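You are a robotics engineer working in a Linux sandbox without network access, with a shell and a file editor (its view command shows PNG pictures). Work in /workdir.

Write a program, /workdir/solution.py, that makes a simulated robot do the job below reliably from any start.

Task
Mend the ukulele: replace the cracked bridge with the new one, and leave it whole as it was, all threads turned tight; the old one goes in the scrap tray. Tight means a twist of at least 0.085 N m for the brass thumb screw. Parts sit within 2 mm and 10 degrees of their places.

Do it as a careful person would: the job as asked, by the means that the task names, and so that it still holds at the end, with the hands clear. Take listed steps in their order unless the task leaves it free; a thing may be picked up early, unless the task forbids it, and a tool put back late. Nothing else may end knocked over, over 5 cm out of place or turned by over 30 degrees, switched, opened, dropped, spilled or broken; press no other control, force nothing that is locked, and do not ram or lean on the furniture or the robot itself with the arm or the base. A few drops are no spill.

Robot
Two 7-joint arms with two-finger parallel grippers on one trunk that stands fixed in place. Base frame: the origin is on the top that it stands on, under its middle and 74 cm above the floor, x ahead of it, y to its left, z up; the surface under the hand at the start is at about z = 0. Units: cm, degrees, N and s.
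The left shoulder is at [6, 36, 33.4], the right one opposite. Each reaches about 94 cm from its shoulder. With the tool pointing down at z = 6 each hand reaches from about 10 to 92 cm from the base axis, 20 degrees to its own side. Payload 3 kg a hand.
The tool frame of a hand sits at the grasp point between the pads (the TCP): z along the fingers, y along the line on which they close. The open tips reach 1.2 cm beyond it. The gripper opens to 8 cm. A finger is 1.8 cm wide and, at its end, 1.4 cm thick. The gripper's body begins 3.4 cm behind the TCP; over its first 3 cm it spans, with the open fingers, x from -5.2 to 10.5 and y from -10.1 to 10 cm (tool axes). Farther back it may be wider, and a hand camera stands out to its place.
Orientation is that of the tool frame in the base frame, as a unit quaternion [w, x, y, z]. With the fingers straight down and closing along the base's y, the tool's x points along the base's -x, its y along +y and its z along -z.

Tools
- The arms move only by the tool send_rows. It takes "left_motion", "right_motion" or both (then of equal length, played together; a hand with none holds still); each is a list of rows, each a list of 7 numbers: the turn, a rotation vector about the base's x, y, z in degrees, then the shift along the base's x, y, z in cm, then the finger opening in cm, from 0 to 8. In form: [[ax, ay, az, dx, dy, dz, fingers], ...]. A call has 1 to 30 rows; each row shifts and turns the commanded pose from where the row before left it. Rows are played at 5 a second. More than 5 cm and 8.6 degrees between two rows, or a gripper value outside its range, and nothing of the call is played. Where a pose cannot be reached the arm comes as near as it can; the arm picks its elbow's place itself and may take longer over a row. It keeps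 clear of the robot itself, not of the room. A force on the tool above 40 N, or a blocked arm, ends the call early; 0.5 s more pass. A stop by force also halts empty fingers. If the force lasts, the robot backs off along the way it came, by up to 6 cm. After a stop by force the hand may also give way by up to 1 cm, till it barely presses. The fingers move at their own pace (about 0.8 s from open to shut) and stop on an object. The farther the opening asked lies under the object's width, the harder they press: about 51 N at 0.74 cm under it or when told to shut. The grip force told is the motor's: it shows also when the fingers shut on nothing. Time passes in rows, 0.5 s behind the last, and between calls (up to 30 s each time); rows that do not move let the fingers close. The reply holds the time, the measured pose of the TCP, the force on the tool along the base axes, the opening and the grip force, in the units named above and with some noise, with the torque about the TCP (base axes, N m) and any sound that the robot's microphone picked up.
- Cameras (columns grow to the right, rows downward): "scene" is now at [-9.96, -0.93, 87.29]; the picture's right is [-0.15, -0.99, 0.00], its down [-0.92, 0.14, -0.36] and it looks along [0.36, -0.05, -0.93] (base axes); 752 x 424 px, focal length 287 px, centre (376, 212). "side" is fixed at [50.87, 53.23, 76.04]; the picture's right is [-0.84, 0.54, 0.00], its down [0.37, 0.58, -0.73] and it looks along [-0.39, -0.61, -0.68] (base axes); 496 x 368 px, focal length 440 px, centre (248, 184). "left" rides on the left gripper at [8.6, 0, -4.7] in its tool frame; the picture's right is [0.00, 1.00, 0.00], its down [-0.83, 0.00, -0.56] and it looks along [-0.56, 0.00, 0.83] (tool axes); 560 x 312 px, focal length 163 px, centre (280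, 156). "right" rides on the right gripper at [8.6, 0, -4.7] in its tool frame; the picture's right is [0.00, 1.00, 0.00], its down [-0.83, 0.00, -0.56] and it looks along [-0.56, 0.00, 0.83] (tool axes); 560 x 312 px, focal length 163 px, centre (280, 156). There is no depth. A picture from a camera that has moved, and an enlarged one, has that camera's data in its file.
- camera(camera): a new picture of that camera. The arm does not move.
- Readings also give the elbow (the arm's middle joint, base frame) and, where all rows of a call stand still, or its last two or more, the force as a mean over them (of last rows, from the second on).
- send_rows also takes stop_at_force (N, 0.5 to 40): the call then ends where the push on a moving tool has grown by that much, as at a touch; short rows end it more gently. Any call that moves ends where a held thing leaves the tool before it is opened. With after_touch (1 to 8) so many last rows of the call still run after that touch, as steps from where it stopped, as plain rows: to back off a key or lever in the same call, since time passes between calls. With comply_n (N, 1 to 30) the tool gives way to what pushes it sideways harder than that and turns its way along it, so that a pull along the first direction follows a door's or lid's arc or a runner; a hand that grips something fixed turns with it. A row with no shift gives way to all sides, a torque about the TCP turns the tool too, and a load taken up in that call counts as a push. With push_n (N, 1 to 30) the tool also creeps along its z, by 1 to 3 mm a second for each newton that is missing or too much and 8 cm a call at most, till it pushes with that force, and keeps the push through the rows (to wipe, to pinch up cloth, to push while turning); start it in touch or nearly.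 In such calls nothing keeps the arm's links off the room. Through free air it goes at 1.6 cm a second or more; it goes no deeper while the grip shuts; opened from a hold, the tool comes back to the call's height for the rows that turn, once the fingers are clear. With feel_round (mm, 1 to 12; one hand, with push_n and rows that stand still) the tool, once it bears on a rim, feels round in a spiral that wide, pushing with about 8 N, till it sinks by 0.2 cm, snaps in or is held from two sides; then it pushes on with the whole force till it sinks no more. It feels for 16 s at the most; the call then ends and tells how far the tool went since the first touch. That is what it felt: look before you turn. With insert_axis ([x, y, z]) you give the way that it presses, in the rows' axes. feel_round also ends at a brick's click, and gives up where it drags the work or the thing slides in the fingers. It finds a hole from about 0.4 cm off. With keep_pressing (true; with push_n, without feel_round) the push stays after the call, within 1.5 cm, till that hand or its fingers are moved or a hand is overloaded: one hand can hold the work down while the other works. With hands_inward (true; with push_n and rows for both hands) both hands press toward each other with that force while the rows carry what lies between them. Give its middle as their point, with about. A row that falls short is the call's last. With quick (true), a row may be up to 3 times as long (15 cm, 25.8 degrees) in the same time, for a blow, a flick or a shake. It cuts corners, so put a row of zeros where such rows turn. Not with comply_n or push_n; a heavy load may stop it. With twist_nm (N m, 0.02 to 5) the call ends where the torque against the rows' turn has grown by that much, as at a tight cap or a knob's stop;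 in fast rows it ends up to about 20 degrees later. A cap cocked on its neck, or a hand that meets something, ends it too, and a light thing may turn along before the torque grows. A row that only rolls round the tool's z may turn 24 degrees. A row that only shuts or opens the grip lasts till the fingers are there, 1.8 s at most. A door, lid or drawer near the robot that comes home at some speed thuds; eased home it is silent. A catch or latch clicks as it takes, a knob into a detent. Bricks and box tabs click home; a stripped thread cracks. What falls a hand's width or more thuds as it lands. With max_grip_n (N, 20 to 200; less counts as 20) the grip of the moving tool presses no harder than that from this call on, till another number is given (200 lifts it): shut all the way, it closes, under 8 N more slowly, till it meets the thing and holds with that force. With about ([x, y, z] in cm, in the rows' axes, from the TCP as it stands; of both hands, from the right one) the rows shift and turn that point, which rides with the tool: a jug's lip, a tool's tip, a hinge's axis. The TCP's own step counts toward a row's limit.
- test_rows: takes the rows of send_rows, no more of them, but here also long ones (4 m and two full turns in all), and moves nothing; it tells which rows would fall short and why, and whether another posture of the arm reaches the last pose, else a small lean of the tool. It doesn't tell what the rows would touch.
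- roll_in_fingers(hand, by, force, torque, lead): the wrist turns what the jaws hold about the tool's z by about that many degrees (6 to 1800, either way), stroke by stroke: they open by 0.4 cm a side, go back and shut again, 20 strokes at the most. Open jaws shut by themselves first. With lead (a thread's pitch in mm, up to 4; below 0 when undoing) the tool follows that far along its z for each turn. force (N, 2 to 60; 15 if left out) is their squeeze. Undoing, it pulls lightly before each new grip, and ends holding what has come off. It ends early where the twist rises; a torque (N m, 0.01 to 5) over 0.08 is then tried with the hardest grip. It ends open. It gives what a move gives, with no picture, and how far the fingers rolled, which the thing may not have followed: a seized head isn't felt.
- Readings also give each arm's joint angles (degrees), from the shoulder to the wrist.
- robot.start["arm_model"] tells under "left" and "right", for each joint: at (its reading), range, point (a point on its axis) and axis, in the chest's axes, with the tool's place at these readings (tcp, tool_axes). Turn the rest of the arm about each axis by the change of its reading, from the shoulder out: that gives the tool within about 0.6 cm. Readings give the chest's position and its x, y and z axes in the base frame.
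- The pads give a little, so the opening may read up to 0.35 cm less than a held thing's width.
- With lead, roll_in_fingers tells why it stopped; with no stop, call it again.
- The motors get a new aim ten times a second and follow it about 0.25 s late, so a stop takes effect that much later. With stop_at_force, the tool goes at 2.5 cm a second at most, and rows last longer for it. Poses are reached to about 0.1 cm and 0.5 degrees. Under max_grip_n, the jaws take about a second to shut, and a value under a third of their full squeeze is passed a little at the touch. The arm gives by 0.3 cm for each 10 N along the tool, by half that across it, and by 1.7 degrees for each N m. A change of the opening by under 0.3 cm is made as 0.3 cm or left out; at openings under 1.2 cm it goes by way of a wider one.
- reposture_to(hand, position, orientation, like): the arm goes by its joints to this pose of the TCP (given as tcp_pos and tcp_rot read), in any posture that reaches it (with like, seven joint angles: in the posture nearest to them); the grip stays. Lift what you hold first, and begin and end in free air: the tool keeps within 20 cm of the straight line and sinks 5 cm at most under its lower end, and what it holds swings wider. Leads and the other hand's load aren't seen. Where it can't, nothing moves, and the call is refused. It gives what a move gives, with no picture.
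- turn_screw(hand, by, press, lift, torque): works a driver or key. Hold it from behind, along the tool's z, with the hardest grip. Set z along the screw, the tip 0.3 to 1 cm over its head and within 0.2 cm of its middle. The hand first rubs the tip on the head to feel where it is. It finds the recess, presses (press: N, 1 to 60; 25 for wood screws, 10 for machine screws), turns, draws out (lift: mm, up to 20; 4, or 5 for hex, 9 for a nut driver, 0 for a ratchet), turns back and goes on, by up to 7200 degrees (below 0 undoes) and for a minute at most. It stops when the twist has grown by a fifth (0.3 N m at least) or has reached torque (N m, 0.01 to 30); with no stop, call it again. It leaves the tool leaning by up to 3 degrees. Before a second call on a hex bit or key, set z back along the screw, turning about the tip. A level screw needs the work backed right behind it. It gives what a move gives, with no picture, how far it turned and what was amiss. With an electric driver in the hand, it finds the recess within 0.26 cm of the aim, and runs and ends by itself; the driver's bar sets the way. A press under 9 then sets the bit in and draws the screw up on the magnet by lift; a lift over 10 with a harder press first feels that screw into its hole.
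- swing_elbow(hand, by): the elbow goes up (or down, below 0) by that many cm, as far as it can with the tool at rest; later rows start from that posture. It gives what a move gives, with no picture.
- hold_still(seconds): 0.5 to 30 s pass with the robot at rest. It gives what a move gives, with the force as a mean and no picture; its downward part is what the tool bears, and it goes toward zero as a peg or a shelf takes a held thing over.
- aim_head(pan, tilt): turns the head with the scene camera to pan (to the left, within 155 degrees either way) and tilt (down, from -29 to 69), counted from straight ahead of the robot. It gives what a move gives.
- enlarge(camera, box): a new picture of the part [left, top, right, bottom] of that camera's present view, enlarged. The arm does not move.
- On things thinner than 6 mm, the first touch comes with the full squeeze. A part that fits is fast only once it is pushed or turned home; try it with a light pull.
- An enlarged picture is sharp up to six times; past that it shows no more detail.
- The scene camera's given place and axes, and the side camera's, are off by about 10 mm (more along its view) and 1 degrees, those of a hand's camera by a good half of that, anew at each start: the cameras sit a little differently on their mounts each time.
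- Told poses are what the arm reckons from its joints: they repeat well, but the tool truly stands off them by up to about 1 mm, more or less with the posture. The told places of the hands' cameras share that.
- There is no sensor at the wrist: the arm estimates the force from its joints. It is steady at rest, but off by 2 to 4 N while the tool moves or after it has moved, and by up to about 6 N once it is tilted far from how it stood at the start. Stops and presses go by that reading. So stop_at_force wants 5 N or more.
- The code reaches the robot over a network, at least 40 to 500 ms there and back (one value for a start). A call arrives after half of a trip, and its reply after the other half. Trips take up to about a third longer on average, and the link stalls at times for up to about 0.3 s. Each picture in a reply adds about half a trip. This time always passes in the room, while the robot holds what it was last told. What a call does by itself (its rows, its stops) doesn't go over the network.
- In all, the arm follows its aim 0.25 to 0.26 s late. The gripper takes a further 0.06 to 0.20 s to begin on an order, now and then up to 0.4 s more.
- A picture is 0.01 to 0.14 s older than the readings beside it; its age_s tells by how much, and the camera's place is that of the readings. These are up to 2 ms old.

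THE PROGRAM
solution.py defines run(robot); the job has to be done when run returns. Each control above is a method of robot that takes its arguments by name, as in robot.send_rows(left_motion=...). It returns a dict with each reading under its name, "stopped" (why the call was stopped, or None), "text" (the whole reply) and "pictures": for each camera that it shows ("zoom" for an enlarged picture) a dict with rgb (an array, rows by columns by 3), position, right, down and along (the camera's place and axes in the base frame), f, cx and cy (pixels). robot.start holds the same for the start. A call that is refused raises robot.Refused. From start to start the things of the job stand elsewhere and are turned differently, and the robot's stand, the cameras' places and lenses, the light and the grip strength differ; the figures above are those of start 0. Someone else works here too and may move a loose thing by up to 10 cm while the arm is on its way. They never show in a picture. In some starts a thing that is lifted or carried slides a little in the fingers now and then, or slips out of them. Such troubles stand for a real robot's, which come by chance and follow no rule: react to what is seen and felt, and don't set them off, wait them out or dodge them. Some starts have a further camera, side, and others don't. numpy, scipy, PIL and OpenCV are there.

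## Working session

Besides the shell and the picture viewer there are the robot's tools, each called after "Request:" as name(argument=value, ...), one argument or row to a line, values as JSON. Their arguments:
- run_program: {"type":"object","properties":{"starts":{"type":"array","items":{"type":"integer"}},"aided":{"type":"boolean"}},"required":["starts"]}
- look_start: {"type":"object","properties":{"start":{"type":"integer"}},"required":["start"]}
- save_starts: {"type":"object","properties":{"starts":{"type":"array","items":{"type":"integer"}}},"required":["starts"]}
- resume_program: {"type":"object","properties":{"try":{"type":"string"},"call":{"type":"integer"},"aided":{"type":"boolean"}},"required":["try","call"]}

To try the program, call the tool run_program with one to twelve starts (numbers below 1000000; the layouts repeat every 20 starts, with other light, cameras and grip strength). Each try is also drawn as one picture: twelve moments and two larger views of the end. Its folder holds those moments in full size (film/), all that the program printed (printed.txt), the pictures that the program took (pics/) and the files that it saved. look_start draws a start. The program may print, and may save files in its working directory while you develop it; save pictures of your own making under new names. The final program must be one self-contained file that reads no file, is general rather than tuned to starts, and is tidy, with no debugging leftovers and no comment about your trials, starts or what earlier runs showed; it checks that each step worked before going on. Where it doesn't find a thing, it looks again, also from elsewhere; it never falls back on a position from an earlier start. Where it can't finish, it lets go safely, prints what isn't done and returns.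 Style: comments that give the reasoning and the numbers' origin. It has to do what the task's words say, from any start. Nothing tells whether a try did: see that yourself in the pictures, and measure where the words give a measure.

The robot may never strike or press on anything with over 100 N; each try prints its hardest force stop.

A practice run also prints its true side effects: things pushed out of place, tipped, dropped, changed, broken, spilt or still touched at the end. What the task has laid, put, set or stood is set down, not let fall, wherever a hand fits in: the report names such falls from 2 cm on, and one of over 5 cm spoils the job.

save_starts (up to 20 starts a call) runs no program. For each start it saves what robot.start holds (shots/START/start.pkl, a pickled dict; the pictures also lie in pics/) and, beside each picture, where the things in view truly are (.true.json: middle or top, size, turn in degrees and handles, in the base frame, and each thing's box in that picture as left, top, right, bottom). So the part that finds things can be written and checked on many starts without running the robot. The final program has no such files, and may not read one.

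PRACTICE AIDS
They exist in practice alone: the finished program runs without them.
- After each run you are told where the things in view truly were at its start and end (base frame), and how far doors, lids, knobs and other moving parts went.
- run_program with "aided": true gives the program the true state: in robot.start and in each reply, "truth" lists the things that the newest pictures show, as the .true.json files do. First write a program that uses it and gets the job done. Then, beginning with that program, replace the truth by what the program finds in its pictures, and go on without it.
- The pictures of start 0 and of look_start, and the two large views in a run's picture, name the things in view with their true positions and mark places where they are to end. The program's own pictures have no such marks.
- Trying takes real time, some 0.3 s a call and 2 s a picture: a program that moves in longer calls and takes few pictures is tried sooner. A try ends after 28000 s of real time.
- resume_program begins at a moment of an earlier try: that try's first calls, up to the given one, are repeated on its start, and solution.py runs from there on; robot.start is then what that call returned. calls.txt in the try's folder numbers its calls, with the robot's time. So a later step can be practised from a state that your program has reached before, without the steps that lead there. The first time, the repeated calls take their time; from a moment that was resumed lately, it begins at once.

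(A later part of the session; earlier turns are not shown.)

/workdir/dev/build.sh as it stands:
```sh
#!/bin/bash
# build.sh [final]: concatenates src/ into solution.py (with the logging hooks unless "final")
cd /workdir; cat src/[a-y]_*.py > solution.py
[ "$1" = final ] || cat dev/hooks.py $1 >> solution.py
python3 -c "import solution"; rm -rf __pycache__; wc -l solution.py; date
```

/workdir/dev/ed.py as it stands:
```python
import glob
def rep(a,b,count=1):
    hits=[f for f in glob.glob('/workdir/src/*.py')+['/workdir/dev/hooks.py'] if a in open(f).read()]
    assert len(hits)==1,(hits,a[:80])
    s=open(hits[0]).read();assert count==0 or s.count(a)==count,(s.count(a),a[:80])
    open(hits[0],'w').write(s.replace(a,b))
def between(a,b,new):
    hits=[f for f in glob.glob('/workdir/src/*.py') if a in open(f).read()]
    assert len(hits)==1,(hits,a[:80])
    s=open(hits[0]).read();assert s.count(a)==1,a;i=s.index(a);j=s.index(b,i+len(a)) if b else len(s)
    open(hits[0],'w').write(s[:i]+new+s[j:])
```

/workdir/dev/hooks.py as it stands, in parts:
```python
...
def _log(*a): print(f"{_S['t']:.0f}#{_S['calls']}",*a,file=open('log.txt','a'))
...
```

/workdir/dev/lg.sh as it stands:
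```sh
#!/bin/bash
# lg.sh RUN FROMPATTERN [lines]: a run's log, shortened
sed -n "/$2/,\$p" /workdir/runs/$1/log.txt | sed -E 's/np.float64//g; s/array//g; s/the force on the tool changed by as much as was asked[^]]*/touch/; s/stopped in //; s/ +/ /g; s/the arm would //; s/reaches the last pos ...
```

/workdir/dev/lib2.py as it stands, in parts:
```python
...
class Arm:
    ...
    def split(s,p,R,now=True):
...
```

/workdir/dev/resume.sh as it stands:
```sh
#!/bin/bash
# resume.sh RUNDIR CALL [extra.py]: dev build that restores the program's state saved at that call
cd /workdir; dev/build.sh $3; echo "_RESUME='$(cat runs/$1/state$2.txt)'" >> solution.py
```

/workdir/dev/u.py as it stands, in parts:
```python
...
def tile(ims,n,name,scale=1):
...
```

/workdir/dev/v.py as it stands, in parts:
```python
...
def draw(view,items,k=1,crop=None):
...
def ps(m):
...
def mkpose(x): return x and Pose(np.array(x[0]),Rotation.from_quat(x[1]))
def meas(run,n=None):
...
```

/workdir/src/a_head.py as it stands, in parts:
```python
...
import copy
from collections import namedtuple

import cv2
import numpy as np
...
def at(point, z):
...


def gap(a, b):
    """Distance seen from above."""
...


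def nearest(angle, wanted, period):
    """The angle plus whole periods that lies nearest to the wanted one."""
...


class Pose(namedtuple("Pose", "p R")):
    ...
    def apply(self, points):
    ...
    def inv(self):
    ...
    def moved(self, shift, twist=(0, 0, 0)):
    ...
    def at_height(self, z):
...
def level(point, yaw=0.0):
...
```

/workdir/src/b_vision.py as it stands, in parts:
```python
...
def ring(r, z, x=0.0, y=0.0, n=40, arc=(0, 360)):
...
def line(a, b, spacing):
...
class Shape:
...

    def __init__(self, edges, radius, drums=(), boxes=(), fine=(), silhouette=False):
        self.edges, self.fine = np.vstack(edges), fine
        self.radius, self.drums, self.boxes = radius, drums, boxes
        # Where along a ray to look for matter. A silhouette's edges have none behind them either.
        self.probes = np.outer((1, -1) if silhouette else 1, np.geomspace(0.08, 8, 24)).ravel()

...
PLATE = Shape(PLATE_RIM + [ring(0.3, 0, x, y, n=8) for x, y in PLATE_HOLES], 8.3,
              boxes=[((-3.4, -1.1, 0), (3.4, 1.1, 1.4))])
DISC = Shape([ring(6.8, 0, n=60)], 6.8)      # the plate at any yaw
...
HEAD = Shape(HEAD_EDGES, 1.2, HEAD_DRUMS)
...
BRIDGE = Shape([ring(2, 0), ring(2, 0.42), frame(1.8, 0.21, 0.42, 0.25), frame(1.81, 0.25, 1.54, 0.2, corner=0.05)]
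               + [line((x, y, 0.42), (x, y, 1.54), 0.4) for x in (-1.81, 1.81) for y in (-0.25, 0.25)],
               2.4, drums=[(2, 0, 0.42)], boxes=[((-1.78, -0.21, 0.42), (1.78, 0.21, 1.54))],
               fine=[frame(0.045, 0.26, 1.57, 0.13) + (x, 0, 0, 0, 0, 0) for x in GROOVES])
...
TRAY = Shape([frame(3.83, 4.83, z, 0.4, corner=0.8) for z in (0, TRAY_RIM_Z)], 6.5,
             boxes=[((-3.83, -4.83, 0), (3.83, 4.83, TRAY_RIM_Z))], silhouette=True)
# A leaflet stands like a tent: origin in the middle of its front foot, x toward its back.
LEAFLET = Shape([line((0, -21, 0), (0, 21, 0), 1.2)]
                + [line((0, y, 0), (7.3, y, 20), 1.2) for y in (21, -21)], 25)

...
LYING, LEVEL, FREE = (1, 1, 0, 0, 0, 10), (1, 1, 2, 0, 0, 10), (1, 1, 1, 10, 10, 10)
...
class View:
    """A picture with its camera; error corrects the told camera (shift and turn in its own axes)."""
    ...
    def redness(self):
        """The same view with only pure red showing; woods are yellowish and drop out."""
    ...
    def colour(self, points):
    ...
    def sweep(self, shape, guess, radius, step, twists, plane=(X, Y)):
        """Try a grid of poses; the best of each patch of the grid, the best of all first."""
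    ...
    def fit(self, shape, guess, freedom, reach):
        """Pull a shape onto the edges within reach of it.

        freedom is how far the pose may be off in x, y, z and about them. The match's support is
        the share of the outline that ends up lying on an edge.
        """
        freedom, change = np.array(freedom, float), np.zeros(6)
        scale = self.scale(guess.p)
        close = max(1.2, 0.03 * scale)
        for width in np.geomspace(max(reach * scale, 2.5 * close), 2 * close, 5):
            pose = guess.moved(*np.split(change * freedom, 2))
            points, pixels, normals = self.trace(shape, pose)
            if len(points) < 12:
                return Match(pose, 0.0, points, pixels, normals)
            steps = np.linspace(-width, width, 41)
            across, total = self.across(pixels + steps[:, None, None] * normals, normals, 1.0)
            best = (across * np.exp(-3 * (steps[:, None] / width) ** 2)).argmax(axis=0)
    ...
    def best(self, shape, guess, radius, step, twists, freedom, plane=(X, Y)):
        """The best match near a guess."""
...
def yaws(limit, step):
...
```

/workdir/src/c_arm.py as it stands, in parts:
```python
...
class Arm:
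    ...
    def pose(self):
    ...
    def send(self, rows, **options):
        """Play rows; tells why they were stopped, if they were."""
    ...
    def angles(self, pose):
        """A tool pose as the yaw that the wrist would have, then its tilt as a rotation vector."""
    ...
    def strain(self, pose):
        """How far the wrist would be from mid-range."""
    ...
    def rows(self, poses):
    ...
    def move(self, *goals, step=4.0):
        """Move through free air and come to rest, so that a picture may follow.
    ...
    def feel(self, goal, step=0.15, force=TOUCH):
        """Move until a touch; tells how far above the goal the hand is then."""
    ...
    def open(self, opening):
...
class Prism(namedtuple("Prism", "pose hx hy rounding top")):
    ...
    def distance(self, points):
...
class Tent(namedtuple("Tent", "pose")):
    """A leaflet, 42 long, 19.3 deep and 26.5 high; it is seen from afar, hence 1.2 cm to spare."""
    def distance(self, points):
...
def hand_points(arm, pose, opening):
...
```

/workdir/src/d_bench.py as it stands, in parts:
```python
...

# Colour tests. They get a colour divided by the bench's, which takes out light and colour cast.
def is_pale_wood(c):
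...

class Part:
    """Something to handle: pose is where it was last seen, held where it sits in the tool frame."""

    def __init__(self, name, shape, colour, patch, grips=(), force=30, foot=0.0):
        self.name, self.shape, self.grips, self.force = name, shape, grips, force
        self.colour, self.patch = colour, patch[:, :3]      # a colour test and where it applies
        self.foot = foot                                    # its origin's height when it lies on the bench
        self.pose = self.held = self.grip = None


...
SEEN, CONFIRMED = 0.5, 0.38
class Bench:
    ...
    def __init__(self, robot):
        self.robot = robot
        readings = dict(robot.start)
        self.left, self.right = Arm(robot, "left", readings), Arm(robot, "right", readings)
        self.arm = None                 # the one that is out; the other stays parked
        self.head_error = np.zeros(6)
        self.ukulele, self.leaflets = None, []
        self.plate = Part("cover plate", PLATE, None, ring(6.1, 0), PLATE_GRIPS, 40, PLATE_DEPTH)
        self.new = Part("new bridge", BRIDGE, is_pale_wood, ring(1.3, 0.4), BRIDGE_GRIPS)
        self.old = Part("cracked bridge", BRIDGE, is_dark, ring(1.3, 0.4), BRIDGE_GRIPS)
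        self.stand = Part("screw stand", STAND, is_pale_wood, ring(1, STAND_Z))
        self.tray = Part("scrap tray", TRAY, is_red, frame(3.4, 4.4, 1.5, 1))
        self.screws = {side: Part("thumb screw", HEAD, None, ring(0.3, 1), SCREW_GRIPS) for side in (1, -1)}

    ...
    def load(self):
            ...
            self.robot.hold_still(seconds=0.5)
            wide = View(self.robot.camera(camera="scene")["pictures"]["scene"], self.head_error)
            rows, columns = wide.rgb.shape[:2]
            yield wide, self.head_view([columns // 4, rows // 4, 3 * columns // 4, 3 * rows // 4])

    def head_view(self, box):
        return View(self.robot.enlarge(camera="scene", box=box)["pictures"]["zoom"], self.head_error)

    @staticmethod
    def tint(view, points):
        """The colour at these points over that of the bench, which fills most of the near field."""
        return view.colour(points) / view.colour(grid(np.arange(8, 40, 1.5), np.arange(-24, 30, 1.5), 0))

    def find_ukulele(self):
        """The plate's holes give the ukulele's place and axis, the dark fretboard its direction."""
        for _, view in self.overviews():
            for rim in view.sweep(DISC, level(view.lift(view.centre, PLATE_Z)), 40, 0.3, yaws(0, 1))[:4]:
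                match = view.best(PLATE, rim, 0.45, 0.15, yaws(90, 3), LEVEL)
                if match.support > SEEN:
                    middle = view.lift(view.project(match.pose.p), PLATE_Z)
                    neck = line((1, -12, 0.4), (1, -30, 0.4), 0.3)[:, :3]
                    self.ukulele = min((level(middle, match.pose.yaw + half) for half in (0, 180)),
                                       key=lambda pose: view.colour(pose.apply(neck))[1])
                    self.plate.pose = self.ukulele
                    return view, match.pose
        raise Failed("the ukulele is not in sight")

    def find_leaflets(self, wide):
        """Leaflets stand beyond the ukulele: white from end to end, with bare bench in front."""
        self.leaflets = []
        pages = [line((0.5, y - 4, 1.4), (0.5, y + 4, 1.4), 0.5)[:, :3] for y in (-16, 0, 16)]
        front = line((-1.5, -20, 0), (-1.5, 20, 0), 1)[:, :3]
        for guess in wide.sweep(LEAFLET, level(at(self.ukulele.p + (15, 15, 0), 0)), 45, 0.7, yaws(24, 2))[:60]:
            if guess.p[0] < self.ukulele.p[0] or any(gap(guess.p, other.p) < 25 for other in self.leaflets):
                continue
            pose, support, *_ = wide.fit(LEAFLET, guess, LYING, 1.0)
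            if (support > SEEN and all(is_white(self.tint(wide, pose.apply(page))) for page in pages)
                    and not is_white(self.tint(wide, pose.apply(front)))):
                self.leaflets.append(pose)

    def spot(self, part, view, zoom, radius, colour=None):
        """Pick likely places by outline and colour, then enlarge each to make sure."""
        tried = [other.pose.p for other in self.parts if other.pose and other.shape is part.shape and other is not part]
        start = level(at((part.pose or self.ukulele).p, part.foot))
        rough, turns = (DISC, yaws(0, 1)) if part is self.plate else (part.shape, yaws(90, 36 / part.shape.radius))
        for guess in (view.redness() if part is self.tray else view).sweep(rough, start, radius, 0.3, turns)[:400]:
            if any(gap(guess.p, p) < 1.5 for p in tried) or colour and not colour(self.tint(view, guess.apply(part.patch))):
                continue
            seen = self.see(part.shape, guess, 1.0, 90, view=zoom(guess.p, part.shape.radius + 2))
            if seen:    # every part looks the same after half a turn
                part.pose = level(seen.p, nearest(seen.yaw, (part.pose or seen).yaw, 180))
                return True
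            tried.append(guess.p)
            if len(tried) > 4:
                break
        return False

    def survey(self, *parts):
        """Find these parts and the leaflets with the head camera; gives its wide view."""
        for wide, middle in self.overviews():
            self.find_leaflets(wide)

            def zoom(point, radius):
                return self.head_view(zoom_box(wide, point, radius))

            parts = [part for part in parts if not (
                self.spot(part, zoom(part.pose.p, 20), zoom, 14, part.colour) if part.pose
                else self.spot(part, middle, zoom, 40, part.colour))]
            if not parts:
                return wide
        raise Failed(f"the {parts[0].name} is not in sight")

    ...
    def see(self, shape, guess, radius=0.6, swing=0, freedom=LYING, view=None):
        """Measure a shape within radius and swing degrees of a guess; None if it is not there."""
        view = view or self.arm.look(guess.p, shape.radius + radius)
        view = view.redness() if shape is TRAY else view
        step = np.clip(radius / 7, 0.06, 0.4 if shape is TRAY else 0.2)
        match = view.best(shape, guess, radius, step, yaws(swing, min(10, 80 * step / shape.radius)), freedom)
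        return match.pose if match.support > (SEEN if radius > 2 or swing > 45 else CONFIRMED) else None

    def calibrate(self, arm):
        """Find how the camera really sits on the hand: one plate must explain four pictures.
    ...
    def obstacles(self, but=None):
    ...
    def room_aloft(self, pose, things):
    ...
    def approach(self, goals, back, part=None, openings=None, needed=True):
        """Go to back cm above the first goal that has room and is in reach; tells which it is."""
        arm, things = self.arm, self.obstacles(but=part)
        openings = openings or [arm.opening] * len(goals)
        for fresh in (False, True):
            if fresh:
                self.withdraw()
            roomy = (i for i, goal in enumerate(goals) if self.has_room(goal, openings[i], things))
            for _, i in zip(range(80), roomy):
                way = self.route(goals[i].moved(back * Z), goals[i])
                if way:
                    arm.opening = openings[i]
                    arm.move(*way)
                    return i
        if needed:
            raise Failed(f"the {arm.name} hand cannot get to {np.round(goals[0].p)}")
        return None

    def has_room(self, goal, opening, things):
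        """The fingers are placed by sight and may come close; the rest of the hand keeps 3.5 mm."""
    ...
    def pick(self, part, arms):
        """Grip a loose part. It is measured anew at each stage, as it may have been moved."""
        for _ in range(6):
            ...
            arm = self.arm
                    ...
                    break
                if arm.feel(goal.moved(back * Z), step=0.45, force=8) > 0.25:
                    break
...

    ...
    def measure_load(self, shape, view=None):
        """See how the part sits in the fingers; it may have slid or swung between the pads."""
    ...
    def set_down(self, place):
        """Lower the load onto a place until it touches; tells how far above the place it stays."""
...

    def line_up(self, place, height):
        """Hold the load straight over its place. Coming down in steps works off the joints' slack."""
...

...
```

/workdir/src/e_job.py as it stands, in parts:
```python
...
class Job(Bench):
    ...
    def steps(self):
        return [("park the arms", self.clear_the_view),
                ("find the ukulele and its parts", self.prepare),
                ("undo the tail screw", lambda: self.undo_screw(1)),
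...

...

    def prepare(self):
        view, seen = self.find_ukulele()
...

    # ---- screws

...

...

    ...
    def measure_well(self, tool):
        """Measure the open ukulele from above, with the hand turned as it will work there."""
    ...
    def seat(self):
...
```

```bash
cd /workdir; dev/lg.sh 023_start55 "718#388" 150 | grep -v -E "line_up|cpu" | cut -c1-160 | head -24;  dev/lg.sh 023_start57 "STEP seat the new" 8; grep find_leaflets runs/023_start57/log.txt | tail -1; grep -h -A14 "STEP seat the new" runs/01[78]*/log.txt | grep set_down | cut -c1-50 | awk '{print $3}' | tr '\n' ' ' | sed 's/(np.float64//g'
```

```text
718#388 m163_BRIDGE r 1.0 free [27.1 2.92 6.19] y0.5 t0.2 s0.70 ([27.1, 2.9, 7.0], -90.0, 1)
718#388 measure_load (([-0.04, 0.02, 1.79]), ([ 0.67, -1.2 , -0.61]))
724#393 ! send_rows ['row 5 (right hand): touch] [27.15, 2.88, 7.05] [-0.9, -0.4, 1.2] 0.41
724#393 set_down ((0.26), '[27.15 2.84 5.26] y0.0 t0.3')
727#396 m164_WELL r 0.6 ly [27.11 2.9 6.3 ] y0.2 t0.0 s0.83
727#397 m165_BRIDGE r 0.6 ly [27.11 2.86 5. ] y-1.1 t0.0 s0.59 ([27.2, 2.9, 6.0], -90.0, 5)
727#397 XXXX Failed('the new bridge does not sit in its ring') ['seat_new_bridge']
731#400 approach (0, 'right', ([27.04, 2.92, 11.8 ]), ([179., -0., 0., -0.]), [28, 8, 32, 148, -10, 26, -110])
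731#401 m166_BRIDGE r 1.5 ly [27.07 2.86 5. ] y-0.6 t0.0 s0.65 ([27.2, 2.9, 6.0], -90.0, 5)
734#403 m167_BRIDGE r 0.4 ly [26.94 2.87 5. ] y-1.3 t0.0 s0.39 ([27.2, 2.9, 6.0], -90.0, 5)
736#404 ! send_rows ['row 5 (right hand): the force on the tool passed its limit at 40 N (the readings are from after the'] [26.92, 2.87, 7.0] [-1.5, -0.4, 2.6]
737#405 shut (([26.9 , 2.87, 7.01]), 0.41, 39.0)
739#407 approach (0, 'right', ([27.13, 2.9 , 13.97]), ([180., 0., -0., -0.]), [26, 4, 35, 149, -5, 28, -115])
739#408 m168_WELL r 0.8 ly [27.11 2.9 6.3 ] y0.3 t0.0 s0.79
741#410 m169_BRIDGE r 1.0 free [27.14 2.9 6.24] y0.7 t1.3 s0.66 ([27.2, 2.9, 7.0], -89.0, 0)
741#410 measure_load (([0.11, 0.06, 2.01]), ([-0. , -0.23, 0.02]))
748#415 ! send_rows ['row 9 (right hand): touch] [26.97, 2.91, 7.01] [-1.0, 0.1, 1.6] 0.41
748#415 set_down ((0.0), '[27.09 2.86 5. ] y0.4 t0.1')
752#418 m170_WELL r 0.6 ly [27.12 2.91 6.3 ] y0.3 t0.0 s0.83
752#419 m171_BRIDGE r 0.6 ly [27.18 2.9 5. ] y0.1 t0.0 s0.75 ([27.1, 2.9, 5.8], -90.0, 0)
752#419 #### STEP put the cover plate on
757#422 approach (0, 'right', ([ 9.15, 17.62, 7.33]), ([115., 0., -0., 0.]), [59, 27, 26, 129, -25, 29, -11])
757#423 m172_PLATE r 1.5 ly [ 9.16 17.55 0.8 ] y-65.0 t0.0 s0.98 ([9.1, 17.5, 1.1], -155.0, 0)
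761#425 m173_PLATE r 0.4 ly [ 9.15 17.54 0.8 ] y-65.0 t0.0 s0.96 ([9.1, 17.5, 1.1], -155.0, 0)
433#189 #### STEP seat the new bridge
434#190 == pick new bridge cpu70
450#198 approach (None, 'right', ([31.97, -2.73, 44.25]), ([52., -0., 0., 0.]), [49, -25, 2, 128, 1, 77, -1])
464#206 approach (None, 'left', ([32. , 2.73, 44.22]), ([-52., 0., 0., 0.]), [50, -25, 2, 128, 1, 77, -1])
464#206 XXXX Failed('no hand can get at the new bridge') ['seat_new_bridge', 'pick', 'hover_over']
464#206 == pick new bridge cpu70
478#214 approach (None, 'right', ([31.96, -2.74, 44.27]), ([52., 0., 0., -0.]), [50, -25, 2, 128, 1, 77, -1])
494#222 approach (None, 'left', ([31.97, 2.77, 44.25]), ([-52., 0., 0., 0.]), [50, -25, 2, 128, 1, 77, -1])
342#140    find_leaflets (['[ 58.91 -13.26   0.  ] y8.7 t0.0', '[63.92 54.63  0.  ] y-0.8 t0.0'], [])
(0.02), (0.01), (0.07), (-0.01), (-0.04), (0.16), (0.06), (0.24), (0.0), (0.28), (0.27), (0.0), (0.05), (0.02), (0.25), (-0.0), 
```

```bash
cd /workdir/dev; cat >> v.py <<'E'
import base64,zlib
class FakeRobot:
    class Refused(Exception): pass
    def test_rows(s,**k): return dict(text='every row is in reach')
def restore(run,call):
    st=pickle.loads(zlib.decompress(base64.b64decode(open(f'/workdir/runs/{run}/state{call}.txt').read())))
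    r=FakeRobot();r.start={**st['rd'],'pictures':st['pics'],'arm_model':st['model']};j=Job(r)
    for p,x in zip(j.parts,st['parts']): p.pose=mkpose(x)
    j.ukulele=mkpose(st['uke']);j.leaflets=[mkpose(x) for x in st['leaf']];j.head_error=st['head'];j.arm=st['arm'] and getattr(j,st['arm']);return j
E
python3 - <<'E'
from v import *
j=restore('023_start57',189);print(ps(j.new.pose))
for arm in (j.right,j.left):
    j.arm=arm;th=j.obstacles(but=j.new)
    for g in j.new.grips:
        goal=j.new.pose*g.pose;pts=hand_points(arm,goal,g.opening);d=[t.distance(pts) for t in th];k=int(np.argmin([x.min() for x in d]))
        print(arm.name,arm.angles(goal).round(),j.has_room(goal,g.opening,th),type(th[k]).__name__,d[k].min().round(1),goal.inv().apply(pts[d[k].argmin()]).round(1),round(j.room_aloft(goal.at_height(13),th),1))
E
sed -n 190,207p ../runs/023_start57/calls.txt | tr '\n' ';'; grep -A8 "== survey" ../runs/023_start57/log.txt | grep BRIDGE
```

```text
[61.268  8.056  0.   ] yaw 8.6 tilt 0.0
right [9. 0. 0. 0.] False Tent -5.1 [  2.  -10.2  -3.5] -3.0
right [189.   0.   0.  -0.] False Tent -5.1 [-2.  10.2 -3.5] -3.2
right [99.  0.  0. -0.] False Tent -4.6 [ 3.1  5.1 -7. ] -3.5
right [-81.  -0.  -0.  -0.] False Tent -4.6 [-3.1 -5.1 -7. ] -3.5
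right [ 9. -3. 20.  0.] False Tent -4.2 [ 0.9 -2.8 -1. ] -2.4
right [189.   3. -20.  -0.] False Tent -7.5 [-3.1 10.2 -7. ] -3.7
right [ 99. -20.  -3.  -0.] False Tent -3.4 [ 4.   1.5 -5.4] -2.7
right [-81.  20.   3.  -0.] False Tent -6.8 [-3.1 -5.1 -7. ] -4.5
right [  9.   2. -12.   0.] False Tent -6.5 [  3.1 -10.2  -7. ] -3.0
right [189.  -2.  12.  -0.] False Tent -4.2 [-2.  10.2 -3.5] -2.6
right [99. 12.  2. -0.] False Tent -6.0 [ 3.1  5.1 -7. ] -4.2
right [-81. -12.  -2.  -0.] False Tent -3.9 [-5.5 -1.7 -5. ] -2.8
left [9. 0. 0. 0.] False Tent -5.1 [  2.  -10.2  -3.5] -3.0
left [-171.   -0.   -0.   -0.] False Tent -5.1 [-2.  10.2 -3.5] -3.2
left [99.  0.  0.  0.] False Tent -4.6 [ 3.1  5.1 -7. ] -3.5
left [-81.  -0.  -0.  -0.] False Tent -4.6 [-3.1 -5.1 -7. ] -3.5
left [ 9. -3. 20.  0.] False Tent -4.2 [ 0.9 -2.8 -1. ] -2.4
left [-171.    3.  -20.   -0.] False Tent -7.5 [-3.1 10.2 -7. ] -3.7
left [ 99. -20.  -3.   0.] False Tent -3.4 [ 4.   1.5 -5.4] -2.7
left [-81.  20.   3.  -0.] False Tent -6.8 [-3.1 -5.1 -7. ] -4.5
left [  9.   2. -12.   0.] False Tent -6.5 [  3.1 -10.2  -7. ] -3.0
left [-171.   -2.   12.   -0.] False Tent -4.2 [-2.  10.2 -3.5] -2.6
left [99. 12.  2.  0.] False Tent -6.0 [ 3.1  5.1 -7. ] -4.2
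left [-81. -12.  -2.  -0.] False Tent -3.9 [-5.5 -1.7 -5. ] -2.8
190 434.4 s send_rows;191 434.5 s test_rows;192 438.5 s send_rows;193 440.0 s reposture_to;194 443.8 s reposture_to;195 447.3 s reposture_to;196 447.5 s test_rows;197 449.4 s send_rows;198 450.5 s reposture_to;199 450.6 s test_rows;200 452.6 s send_rows;201 453.7 s reposture_to;202 457.3 s reposture_to;203 460.9 s reposture_to;204 461.0 s test_rows;205 463.0 s send_rows;206 464.1 s reposture_to;207 464.2 s test_rows;49#32     m026_BRIDGE r 1.0 ly [46.27 18.81  0.  ] y0.8 t0.0 s0.71 ([45.9, 18.6, 0.8], -90.0, 0)
342#142     m064_BRIDGE r 1.0 ly [61.27  8.06  0.  ] y8.6 t0.0 s0.51
```

```bash
cd /workdir/dev; for r in ../runs/01[78]* ../runs/023*; do echo "${r##*_start} $(grep -h calibrate $r/log.txt | head -1 | sed -E "s/.*'\[ *([0-9.]+) +([-0-9.]+).*/\1 \2/") $(grep -h find_leaflets $r/log.txt | head -1 | sed -E 's/.*find_leaflets//; s/ +0\. +\]/]/g; s/ t0.0//g; s/ +/ /g')"; done; python3 - <<'E'
from v import *
ims=[]
for r in ('023_start67','023_start59','023_start66','018_start49'):
    d=pickle.load(open(sorted(glob.glob(f'/workdir/runs/{r}/o*.pkl'))[1],'rb'));v=View(d['wide'],d['error'])
    cx=27 if '49' in r else 22
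    m=v.best(LEAFLET,level((cx+21.25,50,0)),3,.7,yaws(4,2),LYING);print(ps(m))
    ims.append(draw(v,[(LEAFLET,m)],2)[60:460,200:900])
tile(ims,2,'t')
E
```

```text
20 22.03 -2.05  (['[ 50.92 -17.4] y-4.1'], [])
23 21.99 2.98  (['[46.17 6.67] y-5.1'], [])
28 31.98 -2.07  (['[61.84 0.13] y-1.4', '[62.67 49.78] y0.1'], [])
31 26.99 2.96  (['[ 48.48 -10.5] y-3.1', '[58.62 54.49] y-0.1'], [])
34  
36 31.95 -1.98  (['[56.46 -4.46] y-6.2'], [])
40 22. -1.98  (['[ 50.66 -17.51] y-5.1', '[56.53 46.85] y-14.7'], [])
41 31.99 -1.96  (['[ 61.47 -17.51] y2.7', '[62.97 50.24] y0.2'], [])
42 32.03 -2.03  (['[ 60. -17.62] y-7.0', '[62.18 49.47] y-0.1'], [])
44 32. -2.03  (['[54.18 -1.91] y2.0', '[63.03 49.66] y-0.0'], [])
45 21.99 -2.09  (['[ 45.08 -17.4] y3.0'], [])
46 22.01 -1.96  (['[ 47.47 -20.85] y-14.8'], [])
47 21.98 -2.01  (['[ 47.86 -10.79] y11.3'], [])
49 26.99 -1.99  (['[54.9 0.1] y7.1'], [])
50 22.02 -2.02  (['[49.17 -3.48] y-11.3'], [])
52 27. 2.97  (['[51.42 -3.14] y1.9', '[57.45 54.42] y0.0'], [])
53 26.97 3.04  (['[52.31 -2.89] y-7.2', '[57.47 54.56] y-0.0'], [])
54 21.96 -1.97  (['[46.74 -6.42] y-11.6'], [])
43 22.04 3.03  (['[46.48 7.03] y-4.1'], [])
48 32.02 -1.95  (['[61.95 -0.24] y-2.6', '[63.72 49.49] y-1.0'], [])
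51 27.02 2.95  (['[ 48.9 -10.46] y-1.9', '[57.62 54.5] y0.6'], [])
55 27.01 3.  (['[57.36 0.17] y0.4', '[59.12 53.91] y-1.2'], [])
56 32.01 -1.95  (['[56.54 -4.23] y-6.2'], [])
57 32.01 3.08  (['[ 58.92 -13.24] y8.7', '[63.9 54.62] y-0.8'], [])
58 27.06 -1.98  (['[48.85 0.18] y0.5'], [])
59 21.97 -1.99  (['[ 49.74 -20.8] y2.3'], [])
60 22. -1.96  (['[ 50.74 -17.69] y-4.7'], [])
61 32.03 -2.03  (['[ 61.23 -17.64] y2.9', '[62.44 49.83] y0.7'], [])
66 22.04 -2.02  (['[ 47.92 -20.66] y-13.4'], [])
67 22.06 -1.97  (['[ 47.73 -10.69] y11.8'], [])
[42.538 49.167  0.   ] yaw 0.4 tilt 0.0 sup 0.68
[43.037 49.091  0.   ] yaw -0.2 tilt 0.0 sup 0.67
[42.96  49.484  0.   ] yaw 0.6 tilt 0.0 sup 0.70
[48.456 49.391  0.   ] yaw -0.2 tilt 0.0 sup 0.70
```

View /workdir/pics/t.png

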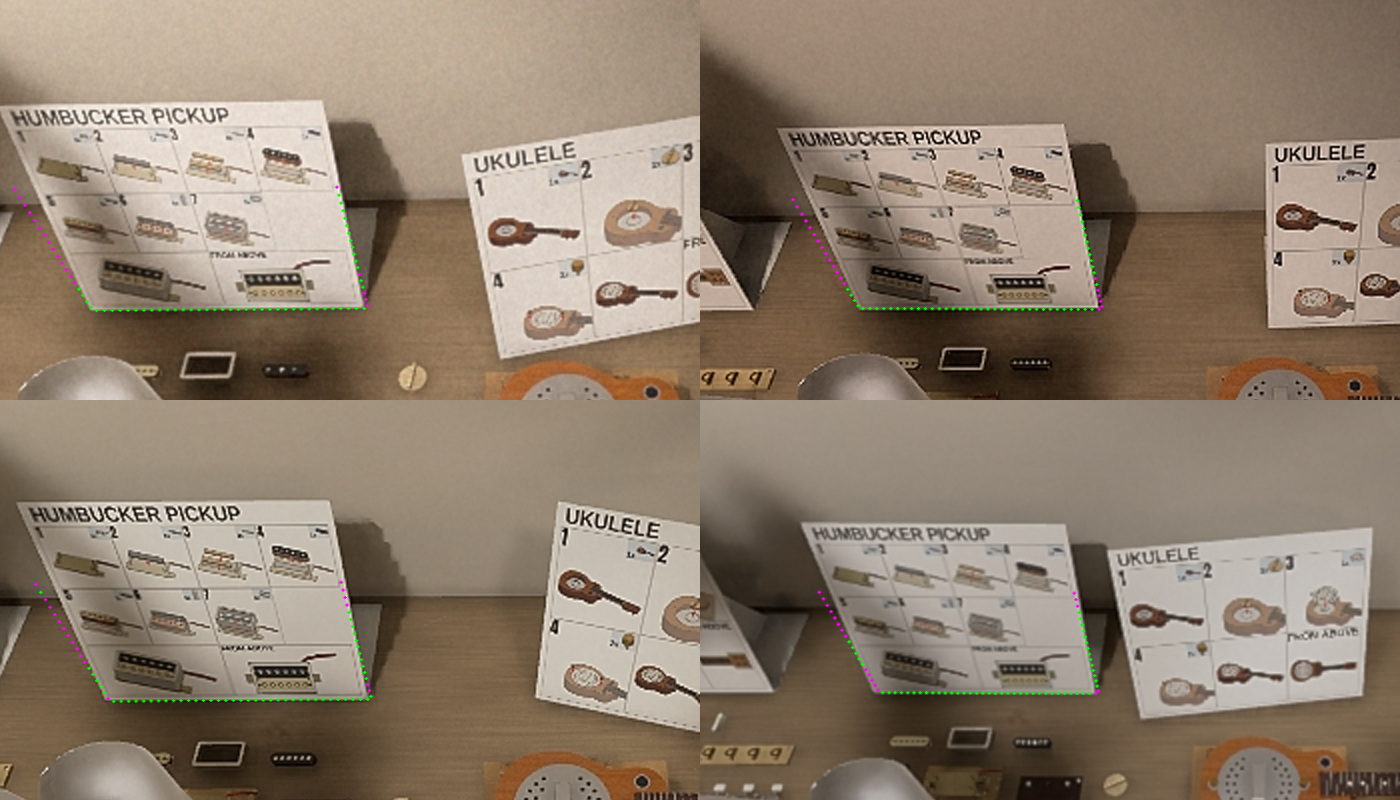

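```bash
cd /workdir/dev; cat > e1.py <<'E'
from ed import *
between('''    @staticmethod
    def tint(view''','''    def find_ukulele''','')
between('''        pages = [line((0.5''','''        for guess in wide.sweep(LEAFLET''','''        strips = [line((0, y - 4, 0), (0, y + 4, 0), 0.5)[:, :3] for y in (-16, 0, 16)]
''')
between('''            if (support > SEEN and all(is_white''','''                self.leaflets.append''','''            tints = [wide.colour(pose.apply(strip + (0.5, 0, 1.2))) / wide.colour(pose.apply(strip - 1.5 * X))
                     for strip in strips]
            if support > SEEN and all(map(is_white, tints)):
''')
rep('''        """Leaflets stand beyond the ukulele: white from end to end, with bare bench in front."""''','''        """Leaflets stand beyond the ukulele; from end to end they are whiter than the bench before them."""''')
between('''    def spot(self''','''    def survey(''','''    def candidates(self, part, view, radius):
        """Where the part may lie, by outline and colour; not what the leaflets only picture."""
        start = level(at((part.pose or self.ukulele).p, part.foot))
        rough, turns = (DISC, yaws(0, 1)) if part is self.plate else (part.shape, yaws(90, 36 / part.shape.radius))
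        around = ring(part.shape.radius + 1.5, 0)[:, :3]
        taken = [other.pose.p for other in self.parts if other.pose and other.shape is part.shape and other is not part]
        for guess in (view.redness() if part is self.tray else view).sweep(rough, start, radius, 0.3, turns)[:400]:
            sight = np.linspace(guess.p, view.eye, 30)
            if (all(gap(guess.p, p) > 1.5 for p in taken)
                    and part.colour(view.colour(guess.apply(part.patch)) / view.colour(guess.apply(around)))
                    and all(Tent(pose).distance(sight).min() > 0 for pose in self.leaflets)):
                taken.append(guess.p)
                yield guess

    def spot(self, part, view, zoom, radius):
        """Enlarge the likeliest places, one by one, until the part is found."""
        for guess in islice(self.candidates(part, view, radius), 5):
            seen = self.see(part.shape, guess, 1.0, 90, view=zoom(guess.p, part.shape.radius + 2))
            if seen:    # every part looks the same after half a turn
                part.pose = level(seen.p, nearest(seen.yaw, (part.pose or seen).yaw, 180))
                return True
        return False

''')
between('''            parts = [part for part in parts if not (''','''            if not parts:''','''            parts = [part for part in parts if not self.spot(part, middle, zoom, 40)]
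            parts = [part for part in parts if not (part.pose and self.spot(part, zoom(part.pose.p, 22), zoom, 15))]
''')
rep("from collections import namedtuple\n","from collections import namedtuple\nfrom itertools import islice\n")
rep("            for _, i in zip(range(80), roomy):","            for i in islice(roomy, 80):")
rep('''Part("cover plate", PLATE, None,''','''Part("cover plate", PLATE, is_grey,''')
rep('''Part("thumb screw", HEAD, None,''','''Part("thumb screw", HEAD, is_brass,''')
between('''# Colour tests.''','''class Part''','''# Colour tests. They get a colour divided by that of the bench next to it, which takes out light, shade and cast.
def is_pale_wood(c):
    return c[1] > 1.1 and 0.7 < c[2] / c[0] < 1.35


def is_dark(c):
    return c[1] < 0.8


def is_red(c):
    return c[0] > 1.35 * c[1] and c[2] > c[1]


def is_brass(c):
    return c[2] < 0.8 * c[1]


def is_grey(c):
    return c[2] > 1.1 * c[0]


def is_white(c):
    return is_grey(c) and c[2] > 1.4


''')
rep('''    def __init__(self, edges, radius, drums=(), boxes=(), fine=(), silhouette=False):
        self.edges, self.fine = np.vstack(edges), fine''','''    def __init__(self, edges, radius, drums=(), boxes=(), fine=(), silhouette=False, tolerance=0.03):
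        self.edges, self.fine, self.tolerance = np.vstack(edges), fine, tolerance''')
rep("close = max(1.2, 0.03 * scale)","close = max(1.2, shape.tolerance * scale)")
rep("TRAY_RIM_Z))], silhouette=True)","TRAY_RIM_Z))], silhouette=True, tolerance=0.2)")
rep("for y in (21, -21)], 25)","for y in (21, -21)], 25, tolerance=0.6)")
between('''    def prepare(self):''','''    # ---- screws''','''    def get_bearings(self):
        view, seen = self.find_ukulele()
        self.calibrate(self.left)
        self.head_error[:3] += (self.ukulele.p - seen.p) @ view.axes

''')
rep('''                ("find the ukulele and its parts", self.prepare),''','''                ("find the ukulele", self.get_bearings),
                ("find the loose things", lambda: self.survey(self.stand, self.tray, self.new)),
                ("calibrate the right hand's camera", lambda: self.calibrate(self.right)),''')
E
python3 e1.py; cat > t11.py <<'E'
from v import *
import re,multiprocessing as mp
BR={0:(32.1,17.3),1:(42,22.9),3:(27.7,20.9),6:(24.1,21.8),7:(31.2,20.3),8:(33.9,12.9),9:(29.3,23.1),11:(42,17.2),15:(31.5,27.1),16:(44.3,22.3),17:(45.9,18.6),18:(25,23.3),19:(23.3,18.6)}
def one(r):
    r=r.split('/')[-1];out=''
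    sts=sorted(int(f.split('state')[1][:-4]) for f in glob.glob(f'/workdir/runs/{r}/state*.txt'))
    if len(sts)<3: return ''
    j=restore(r,sts[2]);c=j.ukulele.p
    T={j.stand:c+(-6,18.5,0),j.tray:c+(-8,-23.5,0),j.new:BR.get(int(r.split('start')[1])%20,j.new.pose.p)}
    for f in sorted(glob.glob(f'/workdir/runs/{r}/o*.pkl'))[1:3]:
        d=pickle.load(open(f,'rb'));w,v=View(d['wide'],d['error']),View(d['view'],d['error'])
        j.find_leaflets(w);out+=f"{r[-2:]} "+' '.join(f"({(p*level((9.65,0,0))).p[0]-c[0]:.0f},{(p*level((9.65,0,0))).p[1]-c[1]:.0f},{p.yaw:.0f})" for p in j.leaflets)
        for part in (j.stand,j.new):
            part.pose=None;cs=list(islice(j.candidates(part,v,40),8));k=[i for i,g in enumerate(cs) if gap(g.p,T[part])<1.5]
            g=cs[k[0]] if k else level(at(T[part],0));t=v.colour(g.apply(part.patch))/v.colour(g.apply(ring(part.shape.radius+1.5,0)[:,:3]))
            out+=f" | {k[:1]}/{len(cs)} {t[1]:.2f} {t[2]/t[0]:.2f}"
        g=level(at(T[j.tray],0));t=v.colour(g.apply(j.tray.patch))/v.colour(g.apply(ring(8,0)[:,:3]));out+=f" | {t[0]/t[1]:.2f} {t[2]/t[1]:.2f}\n"
    return out
with mp.Pool(2) as p: print(''.join(p.map(one,sorted(glob.glob('/workdir/runs/018*')+glob.glob('/workdir/runs/023*')))))
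for f in sorted(glob.glob('/workdir/runs/023_start[56][597]/m*TRAY.pkl'))[:30]:
    d=meas(f);v=d['view'];m=v.best(TRAY,d['guess'],*d['args']);print(f[-17:-9],round(d['support'],2),m.pose.p[:2].round(1),round(m.support,2),end='; ')
E
OMP_NUM_THREADS=1 python3 t11.py
```

```text
40 (29,-15,-5) (31,51,-1) | [0]/8 1.62 0.94 | [0]/8 1.53 1.05 | 3.03 1.08
40 (29,-15,-5) (31,51,-0) | [0]/8 1.51 0.92 | [0]/8 1.55 1.06 | 3.25 1.18
41 (30,-16,3) (31,52,0) | [0]/8 1.55 0.97 | [0]/8 1.43 1.06 | 1.98 1.25
41 (30,-16,3) (31,52,0) | [0]/8 1.43 0.94 | [0]/8 1.44 1.07 | 1.97 1.24
42 (28,-16,-7) (30,51,-0) | [0]/8 1.52 1.01 | [0]/8 1.50 1.09 | 2.19 1.16
42 (28,-16,-7) (30,52,-0) | [0]/8 1.46 0.97 | [0]/8 1.48 1.10 | 2.19 1.19
44 (22,0,2) (31,52,-0) | [0]/8 1.57 0.96 | [0]/8 1.50 1.07 | 2.04 1.24
44 (22,0,2) (31,52,-0) | [0]/8 1.46 0.91 | [0]/8 1.48 1.07 | 2.02 1.27
45 (23,-15,3) (31,51,-0) | [0]/8 1.58 0.91 | [0]/8 1.47 1.04 | 2.68 1.11
45 (23,-15,3) (31,51,-0) | [0]/8 1.46 0.90 | [0]/8 1.47 1.04 | 2.70 1.10
46 (25,-19,-15) (32,51,-1) | [0]/8 1.57 0.95 | [0]/8 1.47 1.03 | 3.38 1.05
46 (25,-19,-15) (32,51,-1) | [0]/8 1.51 0.93 | [0]/7 1.47 1.04 | 3.39 1.04
47 (26,-9,11) (31,51,-0) | [0]/8 1.54 0.92 | [0]/8 1.48 1.04 | 3.17 1.14
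47 (26,-9,11) (31,51,-0) | [0]/8 1.43 0.90 | [0]/8 1.49 1.01 | 3.40 1.17
49 (28,2,7) (31,51,-0) | [0]/8 1.57 0.92 | [0]/8 1.44 1.04 | 2.72 1.19
49 (28,2,7) (31,51,-0) | [0]/8 1.46 0.91 | [0]/8 1.45 1.03 | 2.73 1.16
50 (27,-1,-11) (31,51,-1) | [0]/8 1.58 0.95 | [0]/7 1.55 1.07 | 2.82 0.99
50 (27,-1,-11) (31,51,-1) | [0]/8 1.46 0.92 | [0]/7 1.55 1.07 | 2.71 1.02
52 (24,-6,2) (30,51,0) | [0]/8 1.63 0.92 | [0]/8 1.49 1.05 | 1.76 1.33
52 (24,-6,2) (31,51,0) | [0]/8 1.47 0.89 | [0]/6 1.52 1.06 | 1.76 1.31
53 (25,-6,-7) (30,52,0) | [0]/8 1.71 0.94 | [0]/8 1.46 1.04 | 1.91 1.27
53 (25,-6,-7) (30,52,-0) | [0]/8 1.59 0.94 | [0]/8 1.46 1.04 | 1.86 1.23
54 (25,-5,-12) (31,51,-1) | [0]/8 1.55 0.92 | [0]/8 1.51 1.06 | 3.15 1.10
54 (25,-5,-12) (31,51,-1) | [0]/8 1.50 0.93 | [0]/8 1.50 1.06 | 3.26 1.05
43 (24,4,-4) (31,52,0) | [0]/8 1.58 0.91 | [0]/8 1.57 1.05 | 2.01 1.32
43 (24,4,-4) (31,52,0) | [0]/8 1.44 0.91 | [0]/8 1.58 1.04 | 1.95 1.25
48 (30,2,-3) (32,51,-1) | [0]/8 1.55 0.92 | [0]/8 1.50 1.06 | 3.34 1.16
48 (30,2,-3) (32,51,-1) | [0]/8 1.44 0.90 | [0]/8 1.49 1.05 | 3.29 1.21
51 (22,-13,-2) (31,51,0) | [0]/8 1.69 0.94 | [0]/8 1.47 1.08 | 2.19 1.24
51 (22,-13,-2) (31,51,0) | [0]/8 1.62 0.95 | [0]/7 1.46 1.06 | 2.19 1.26
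55 (30,-3,0) (32,51,-1) | [0]/8 1.70 0.93 | [0]/8 1.40 1.04 | 2.64 1.14
55 (30,-3,1) (32,51,-1) | [0]/8 1.70 0.92 | [0]/8 1.38 1.05 | 2.32 1.23
56 (25,-2,-6) (31,52,-0) | [0]/8 1.54 0.92 | [0]/8 1.51 1.04 | 2.27 1.24
56 (25,-2,-6) (31,52,-0) | [0]/8 1.45 0.92 | [0]/8 1.50 1.04 | 2.31 1.25
57 (27,-16,9) (32,52,-1) (53,16,-1) | [0]/8 1.62 0.92 | [0]/8 1.45 1.04 | 2.81 1.22
57 (27,-16,9) (32,52,-1) (53,16,-1) | [0]/8 1.53 0.94 | [0]/8 1.45 1.04 | 2.96 1.18
58 (22,2,0) (32,51,-0) | [0]/8 1.52 1.04 | [0]/8 1.54 1.10 | 2.61 1.09
58 (22,2,0) (32,51,-0) | [0]/8 1.49 1.01 | [0]/8 1.52 1.07 | 2.58 1.12
59 (28,-19,2) (31,51,-0) | [0]/8 1.66 0.92 | [0]/8 1.53 1.06 | 2.45 1.19
59 (28,-19,2) (31,51,-0) | [0]/8 1.66 0.91 | [0]/8 1.55 1.04 | 1.00 1.00
60 (29,-16,-5) (31,51,-0) | [0]/8 1.63 0.92 | [0]/8 1.50 1.04 | 2.58 1.22
60 (29,-16,-5) (31,51,-0) | [0]/8 1.52 0.92 | [0]/8 1.50 1.04 | 2.63 1.15
61 (29,-16,3) (30,52,1) | [0]/8 1.58 0.94 | [0]/8 1.46 1.07 | 2.03 1.27
61 (29,-16,3) (30,52,1) | [0]/8 1.44 0.92 | [0]/8 1.47 1.06 | 2.05 1.25
66 (26,-19,-13) (31,51,0) | [0]/8 1.59 0.95 | [0]/8 1.42 1.03 | 2.77 1.16
66 (26,-19,-13) (31,51,0) | [0]/8 1.48 0.93 | [0]/8 1.43 1.04 | 2.78 1.11
67 (26,-9,12) (30,51,0) | [0]/8 1.55 0.95 | [0]/8 1.50 1.06 | 2.25 1.19
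67 (26,-9,12) (30,51,0) | [0]/8 1.49 0.95 | [0]/8 1.50 1.06 | 2.36 1.19

t55/m025 0.73 [ 18.8 -20.4] 0.93; t55/m071 0.47 [ 19.7 -20.6] 0.93; t55/m072 0.24 [ 19.7 -21.5] 0.59; t55/m073 0.23 [ 19.7 -19.5] 0.51; t55/m074 0.29 [ 23.3 -20.7] 0.55; t55/m075 0.44 [ 19.7 -20.6] 0.93; t55/m083 0.47 [ 19.8 -19.8] 0.93; t55/m084 0.25 [ 19.8 -18.7] 0.52; t55/m085 0.47 [ 19.8 -19.8] 0.93; t55/m086 0.31 [ 23.5 -19.8] 0.52; t55/m087 0.17 [ 24.3 -19. ] 0.2; t55/m090 0.56 [ 19.3 -21.2] 0.93; t55/m132 0.51 [ 19.7 -20.6] 0.93; t55/m140 0.67 [ 18.9 -20.4] 0.84; t55/m141 0.69 [ 19.  -20.6] 0.88; t57/m025 0.77 [ 24.  -20.3] 0.93; t57/m065 0.8 [ 24.  -20.3] 0.93; t57/m073 0.72 [ 24.1 -20.3] 0.91; t59/m025 0.49 [ 14.1 -25.8] 0.87; t59/m026 0.47 [ 14.1 -25.8] 0.93; t59/m027 0.32 [ 17.6 -25.8] 0.53; t59/m028 0.48 [ 14.1 -25.9] 0.89; t59/m029 0.21 [ 14.1 -22.6] 0.39; t59/m032 0.15 [ 17.4 -19.1] 0.17; t59/m034 0.49 [ 14.1 -25.7] 0.93; t59/m035 0.33 [ 17.7 -25.7] 0.59; t59/m036 0.45 [ 14.1 -25.7] 0.93; t59/m037 0.48 [ 14.1 -25.7] 0.87; t59/m038 0.23 [ 14.1 -22.5] 0.39; t59/m067 0.47 [ 13.2 -28.5] 0.73; 
```

```bash
cd /workdir/dev; cat > e1.py <<'E'
from ed import *
rep('''        return match.pose if match.support > (SEEN if radius > 2 or swing > 45 else CONFIRMED) else None''',
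'''        # Half of the tray's outline also matches when it is shifted along a side.
        least = 0.65 if shape is TRAY else SEEN if radius > 2 or swing > 45 else CONFIRMED
        return match.pose if match.support > least else None''')
rep('''    def line_up(self, place, height):''','''    def settle(self, place):
        """Set the load into its seat. If it lands on the rim, circle it there under a light push."""
        arm = self.arm
        if self.set_down(place) > 0.1:
            goal, start = place * self.load.held.inv(), arm.pose
            circles = ring(0.2, 0, n=24, arc=(0, 1080))[:, :3]
            circles[:, 2] = np.linspace(start.p[2] - goal.p[2] - 0.05, -0.05, 24)
            arm.send(arm.rows([start, *map(goal.moved, circles), goal, goal.moved(0.12 * Z)]), stop_at_force=18)
            return self.set_down(place) < 0.1
        return True

    def line_up(self, place, height):''')
rep("arm.feel(goal.moved(back * Z), step=0.45, force=8)","arm.feel(goal.moved(back * Z), step=0.2 + 0.15 * back, force=8)")
E
python3 e1.py; cat > x2.py <<'E'

def _seat(self):
    new=self.new;self.pick(new,[self.right]);arm=self.arm
    half = min((level(0 * Z, yaw) for yaw in (0, 180)), key=lambda h: arm.strain(self.seat() * h * new.held.inv()))
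    for off in ((0,0),(0,0),(0,0),(.12,0),(0,-.12),(-.12,.05),(0,.15),(.2,0),(-.15,-.15)):
        self.measure_well((self.seat() * half * new.held.inv()).moved(7 * Z))
        place=(self.seat()*half).moved(at(off,0));_log('OFF',off)
        arm.move((place * new.held.inv()).moved(1.2 * Z), step=1.5)
        self.measure_load(BRIDGE);self.line_up(place,.5);_log('SETTLE',self.settle(place))
    raise SystemExit
Job.seat_new_bridge=_seat
E
./resume.sh 023_start55 284 dev/x2.py
```

```text
1434 solution.py
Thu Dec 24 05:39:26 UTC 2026
```

Request:
resume_program(
  try="023_start55",
  call=284,
  aided=true,
)

```text
start 55: the program ran to its end; ended at 776 s after 120 calls; force stops 0; side effects: rz bridge is still touched; picture: runs/024_start55/film.png
truly, at the start (base frame, cm): new bridge middle [31.5, 27.1, 0.8], turned 158.0 degrees; cover plate middle [27.0, 3.0, 6.6], turned -90.0 degrees; brass thumb screw middle [27.0, 10.3, 6.2], turned -90.0 degrees; brass thumb screw middle [27.0, -4.3, 6.2], turned -90.0 degrees; cracked bridge middle [27.0, 3.0, 5.8], turned -90.0 degrees; scrap tray top [19.0, -20.5, 0.4], turned 90.0 degrees; resonator leaflet middle [56.9, 0.7, 13.3], turned -88.0 degrees; pickup leaflet middle [57.9, 55.0, 13.3], turned -90.0 degrees; black screw coil middle [37.5, 44.0, 0.6], turned -90.0 degrees; open nickel cover middle [38.0, 55.0, 0.9], turned -90.0 degrees
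truly, at the end (base frame, cm): new bridge middle [27.1, 2.9, 5.8], turned -91.0 degrees; cover plate middle [9.0, 17.5, 1.1], turned -155.0 degrees; brass thumb screw middle [21.0, 23.6, 1.6], turned 102.0 degrees; brass thumb screw middle [21.0, 19.6, 1.6], turned 121.0 degrees; cracked bridge middle [18.1, -18.3, 1.2], turned -52.0 degrees; scrap tray top [19.0, -20.5, 0.4], turned 90.0 degrees; resonator ukulele middle [27.0, -12.8, 3.9], turned -90.0 degrees; scrap tray middle [19.0, -20.5, 1.1], turned -90.0 degrees; resonator leaflet middle [56.9, 0.7, 13.3], turned -88.0 degrees; black screw coil middle [37.5, 44.0, 0.6], turned -90.0 degrees
```

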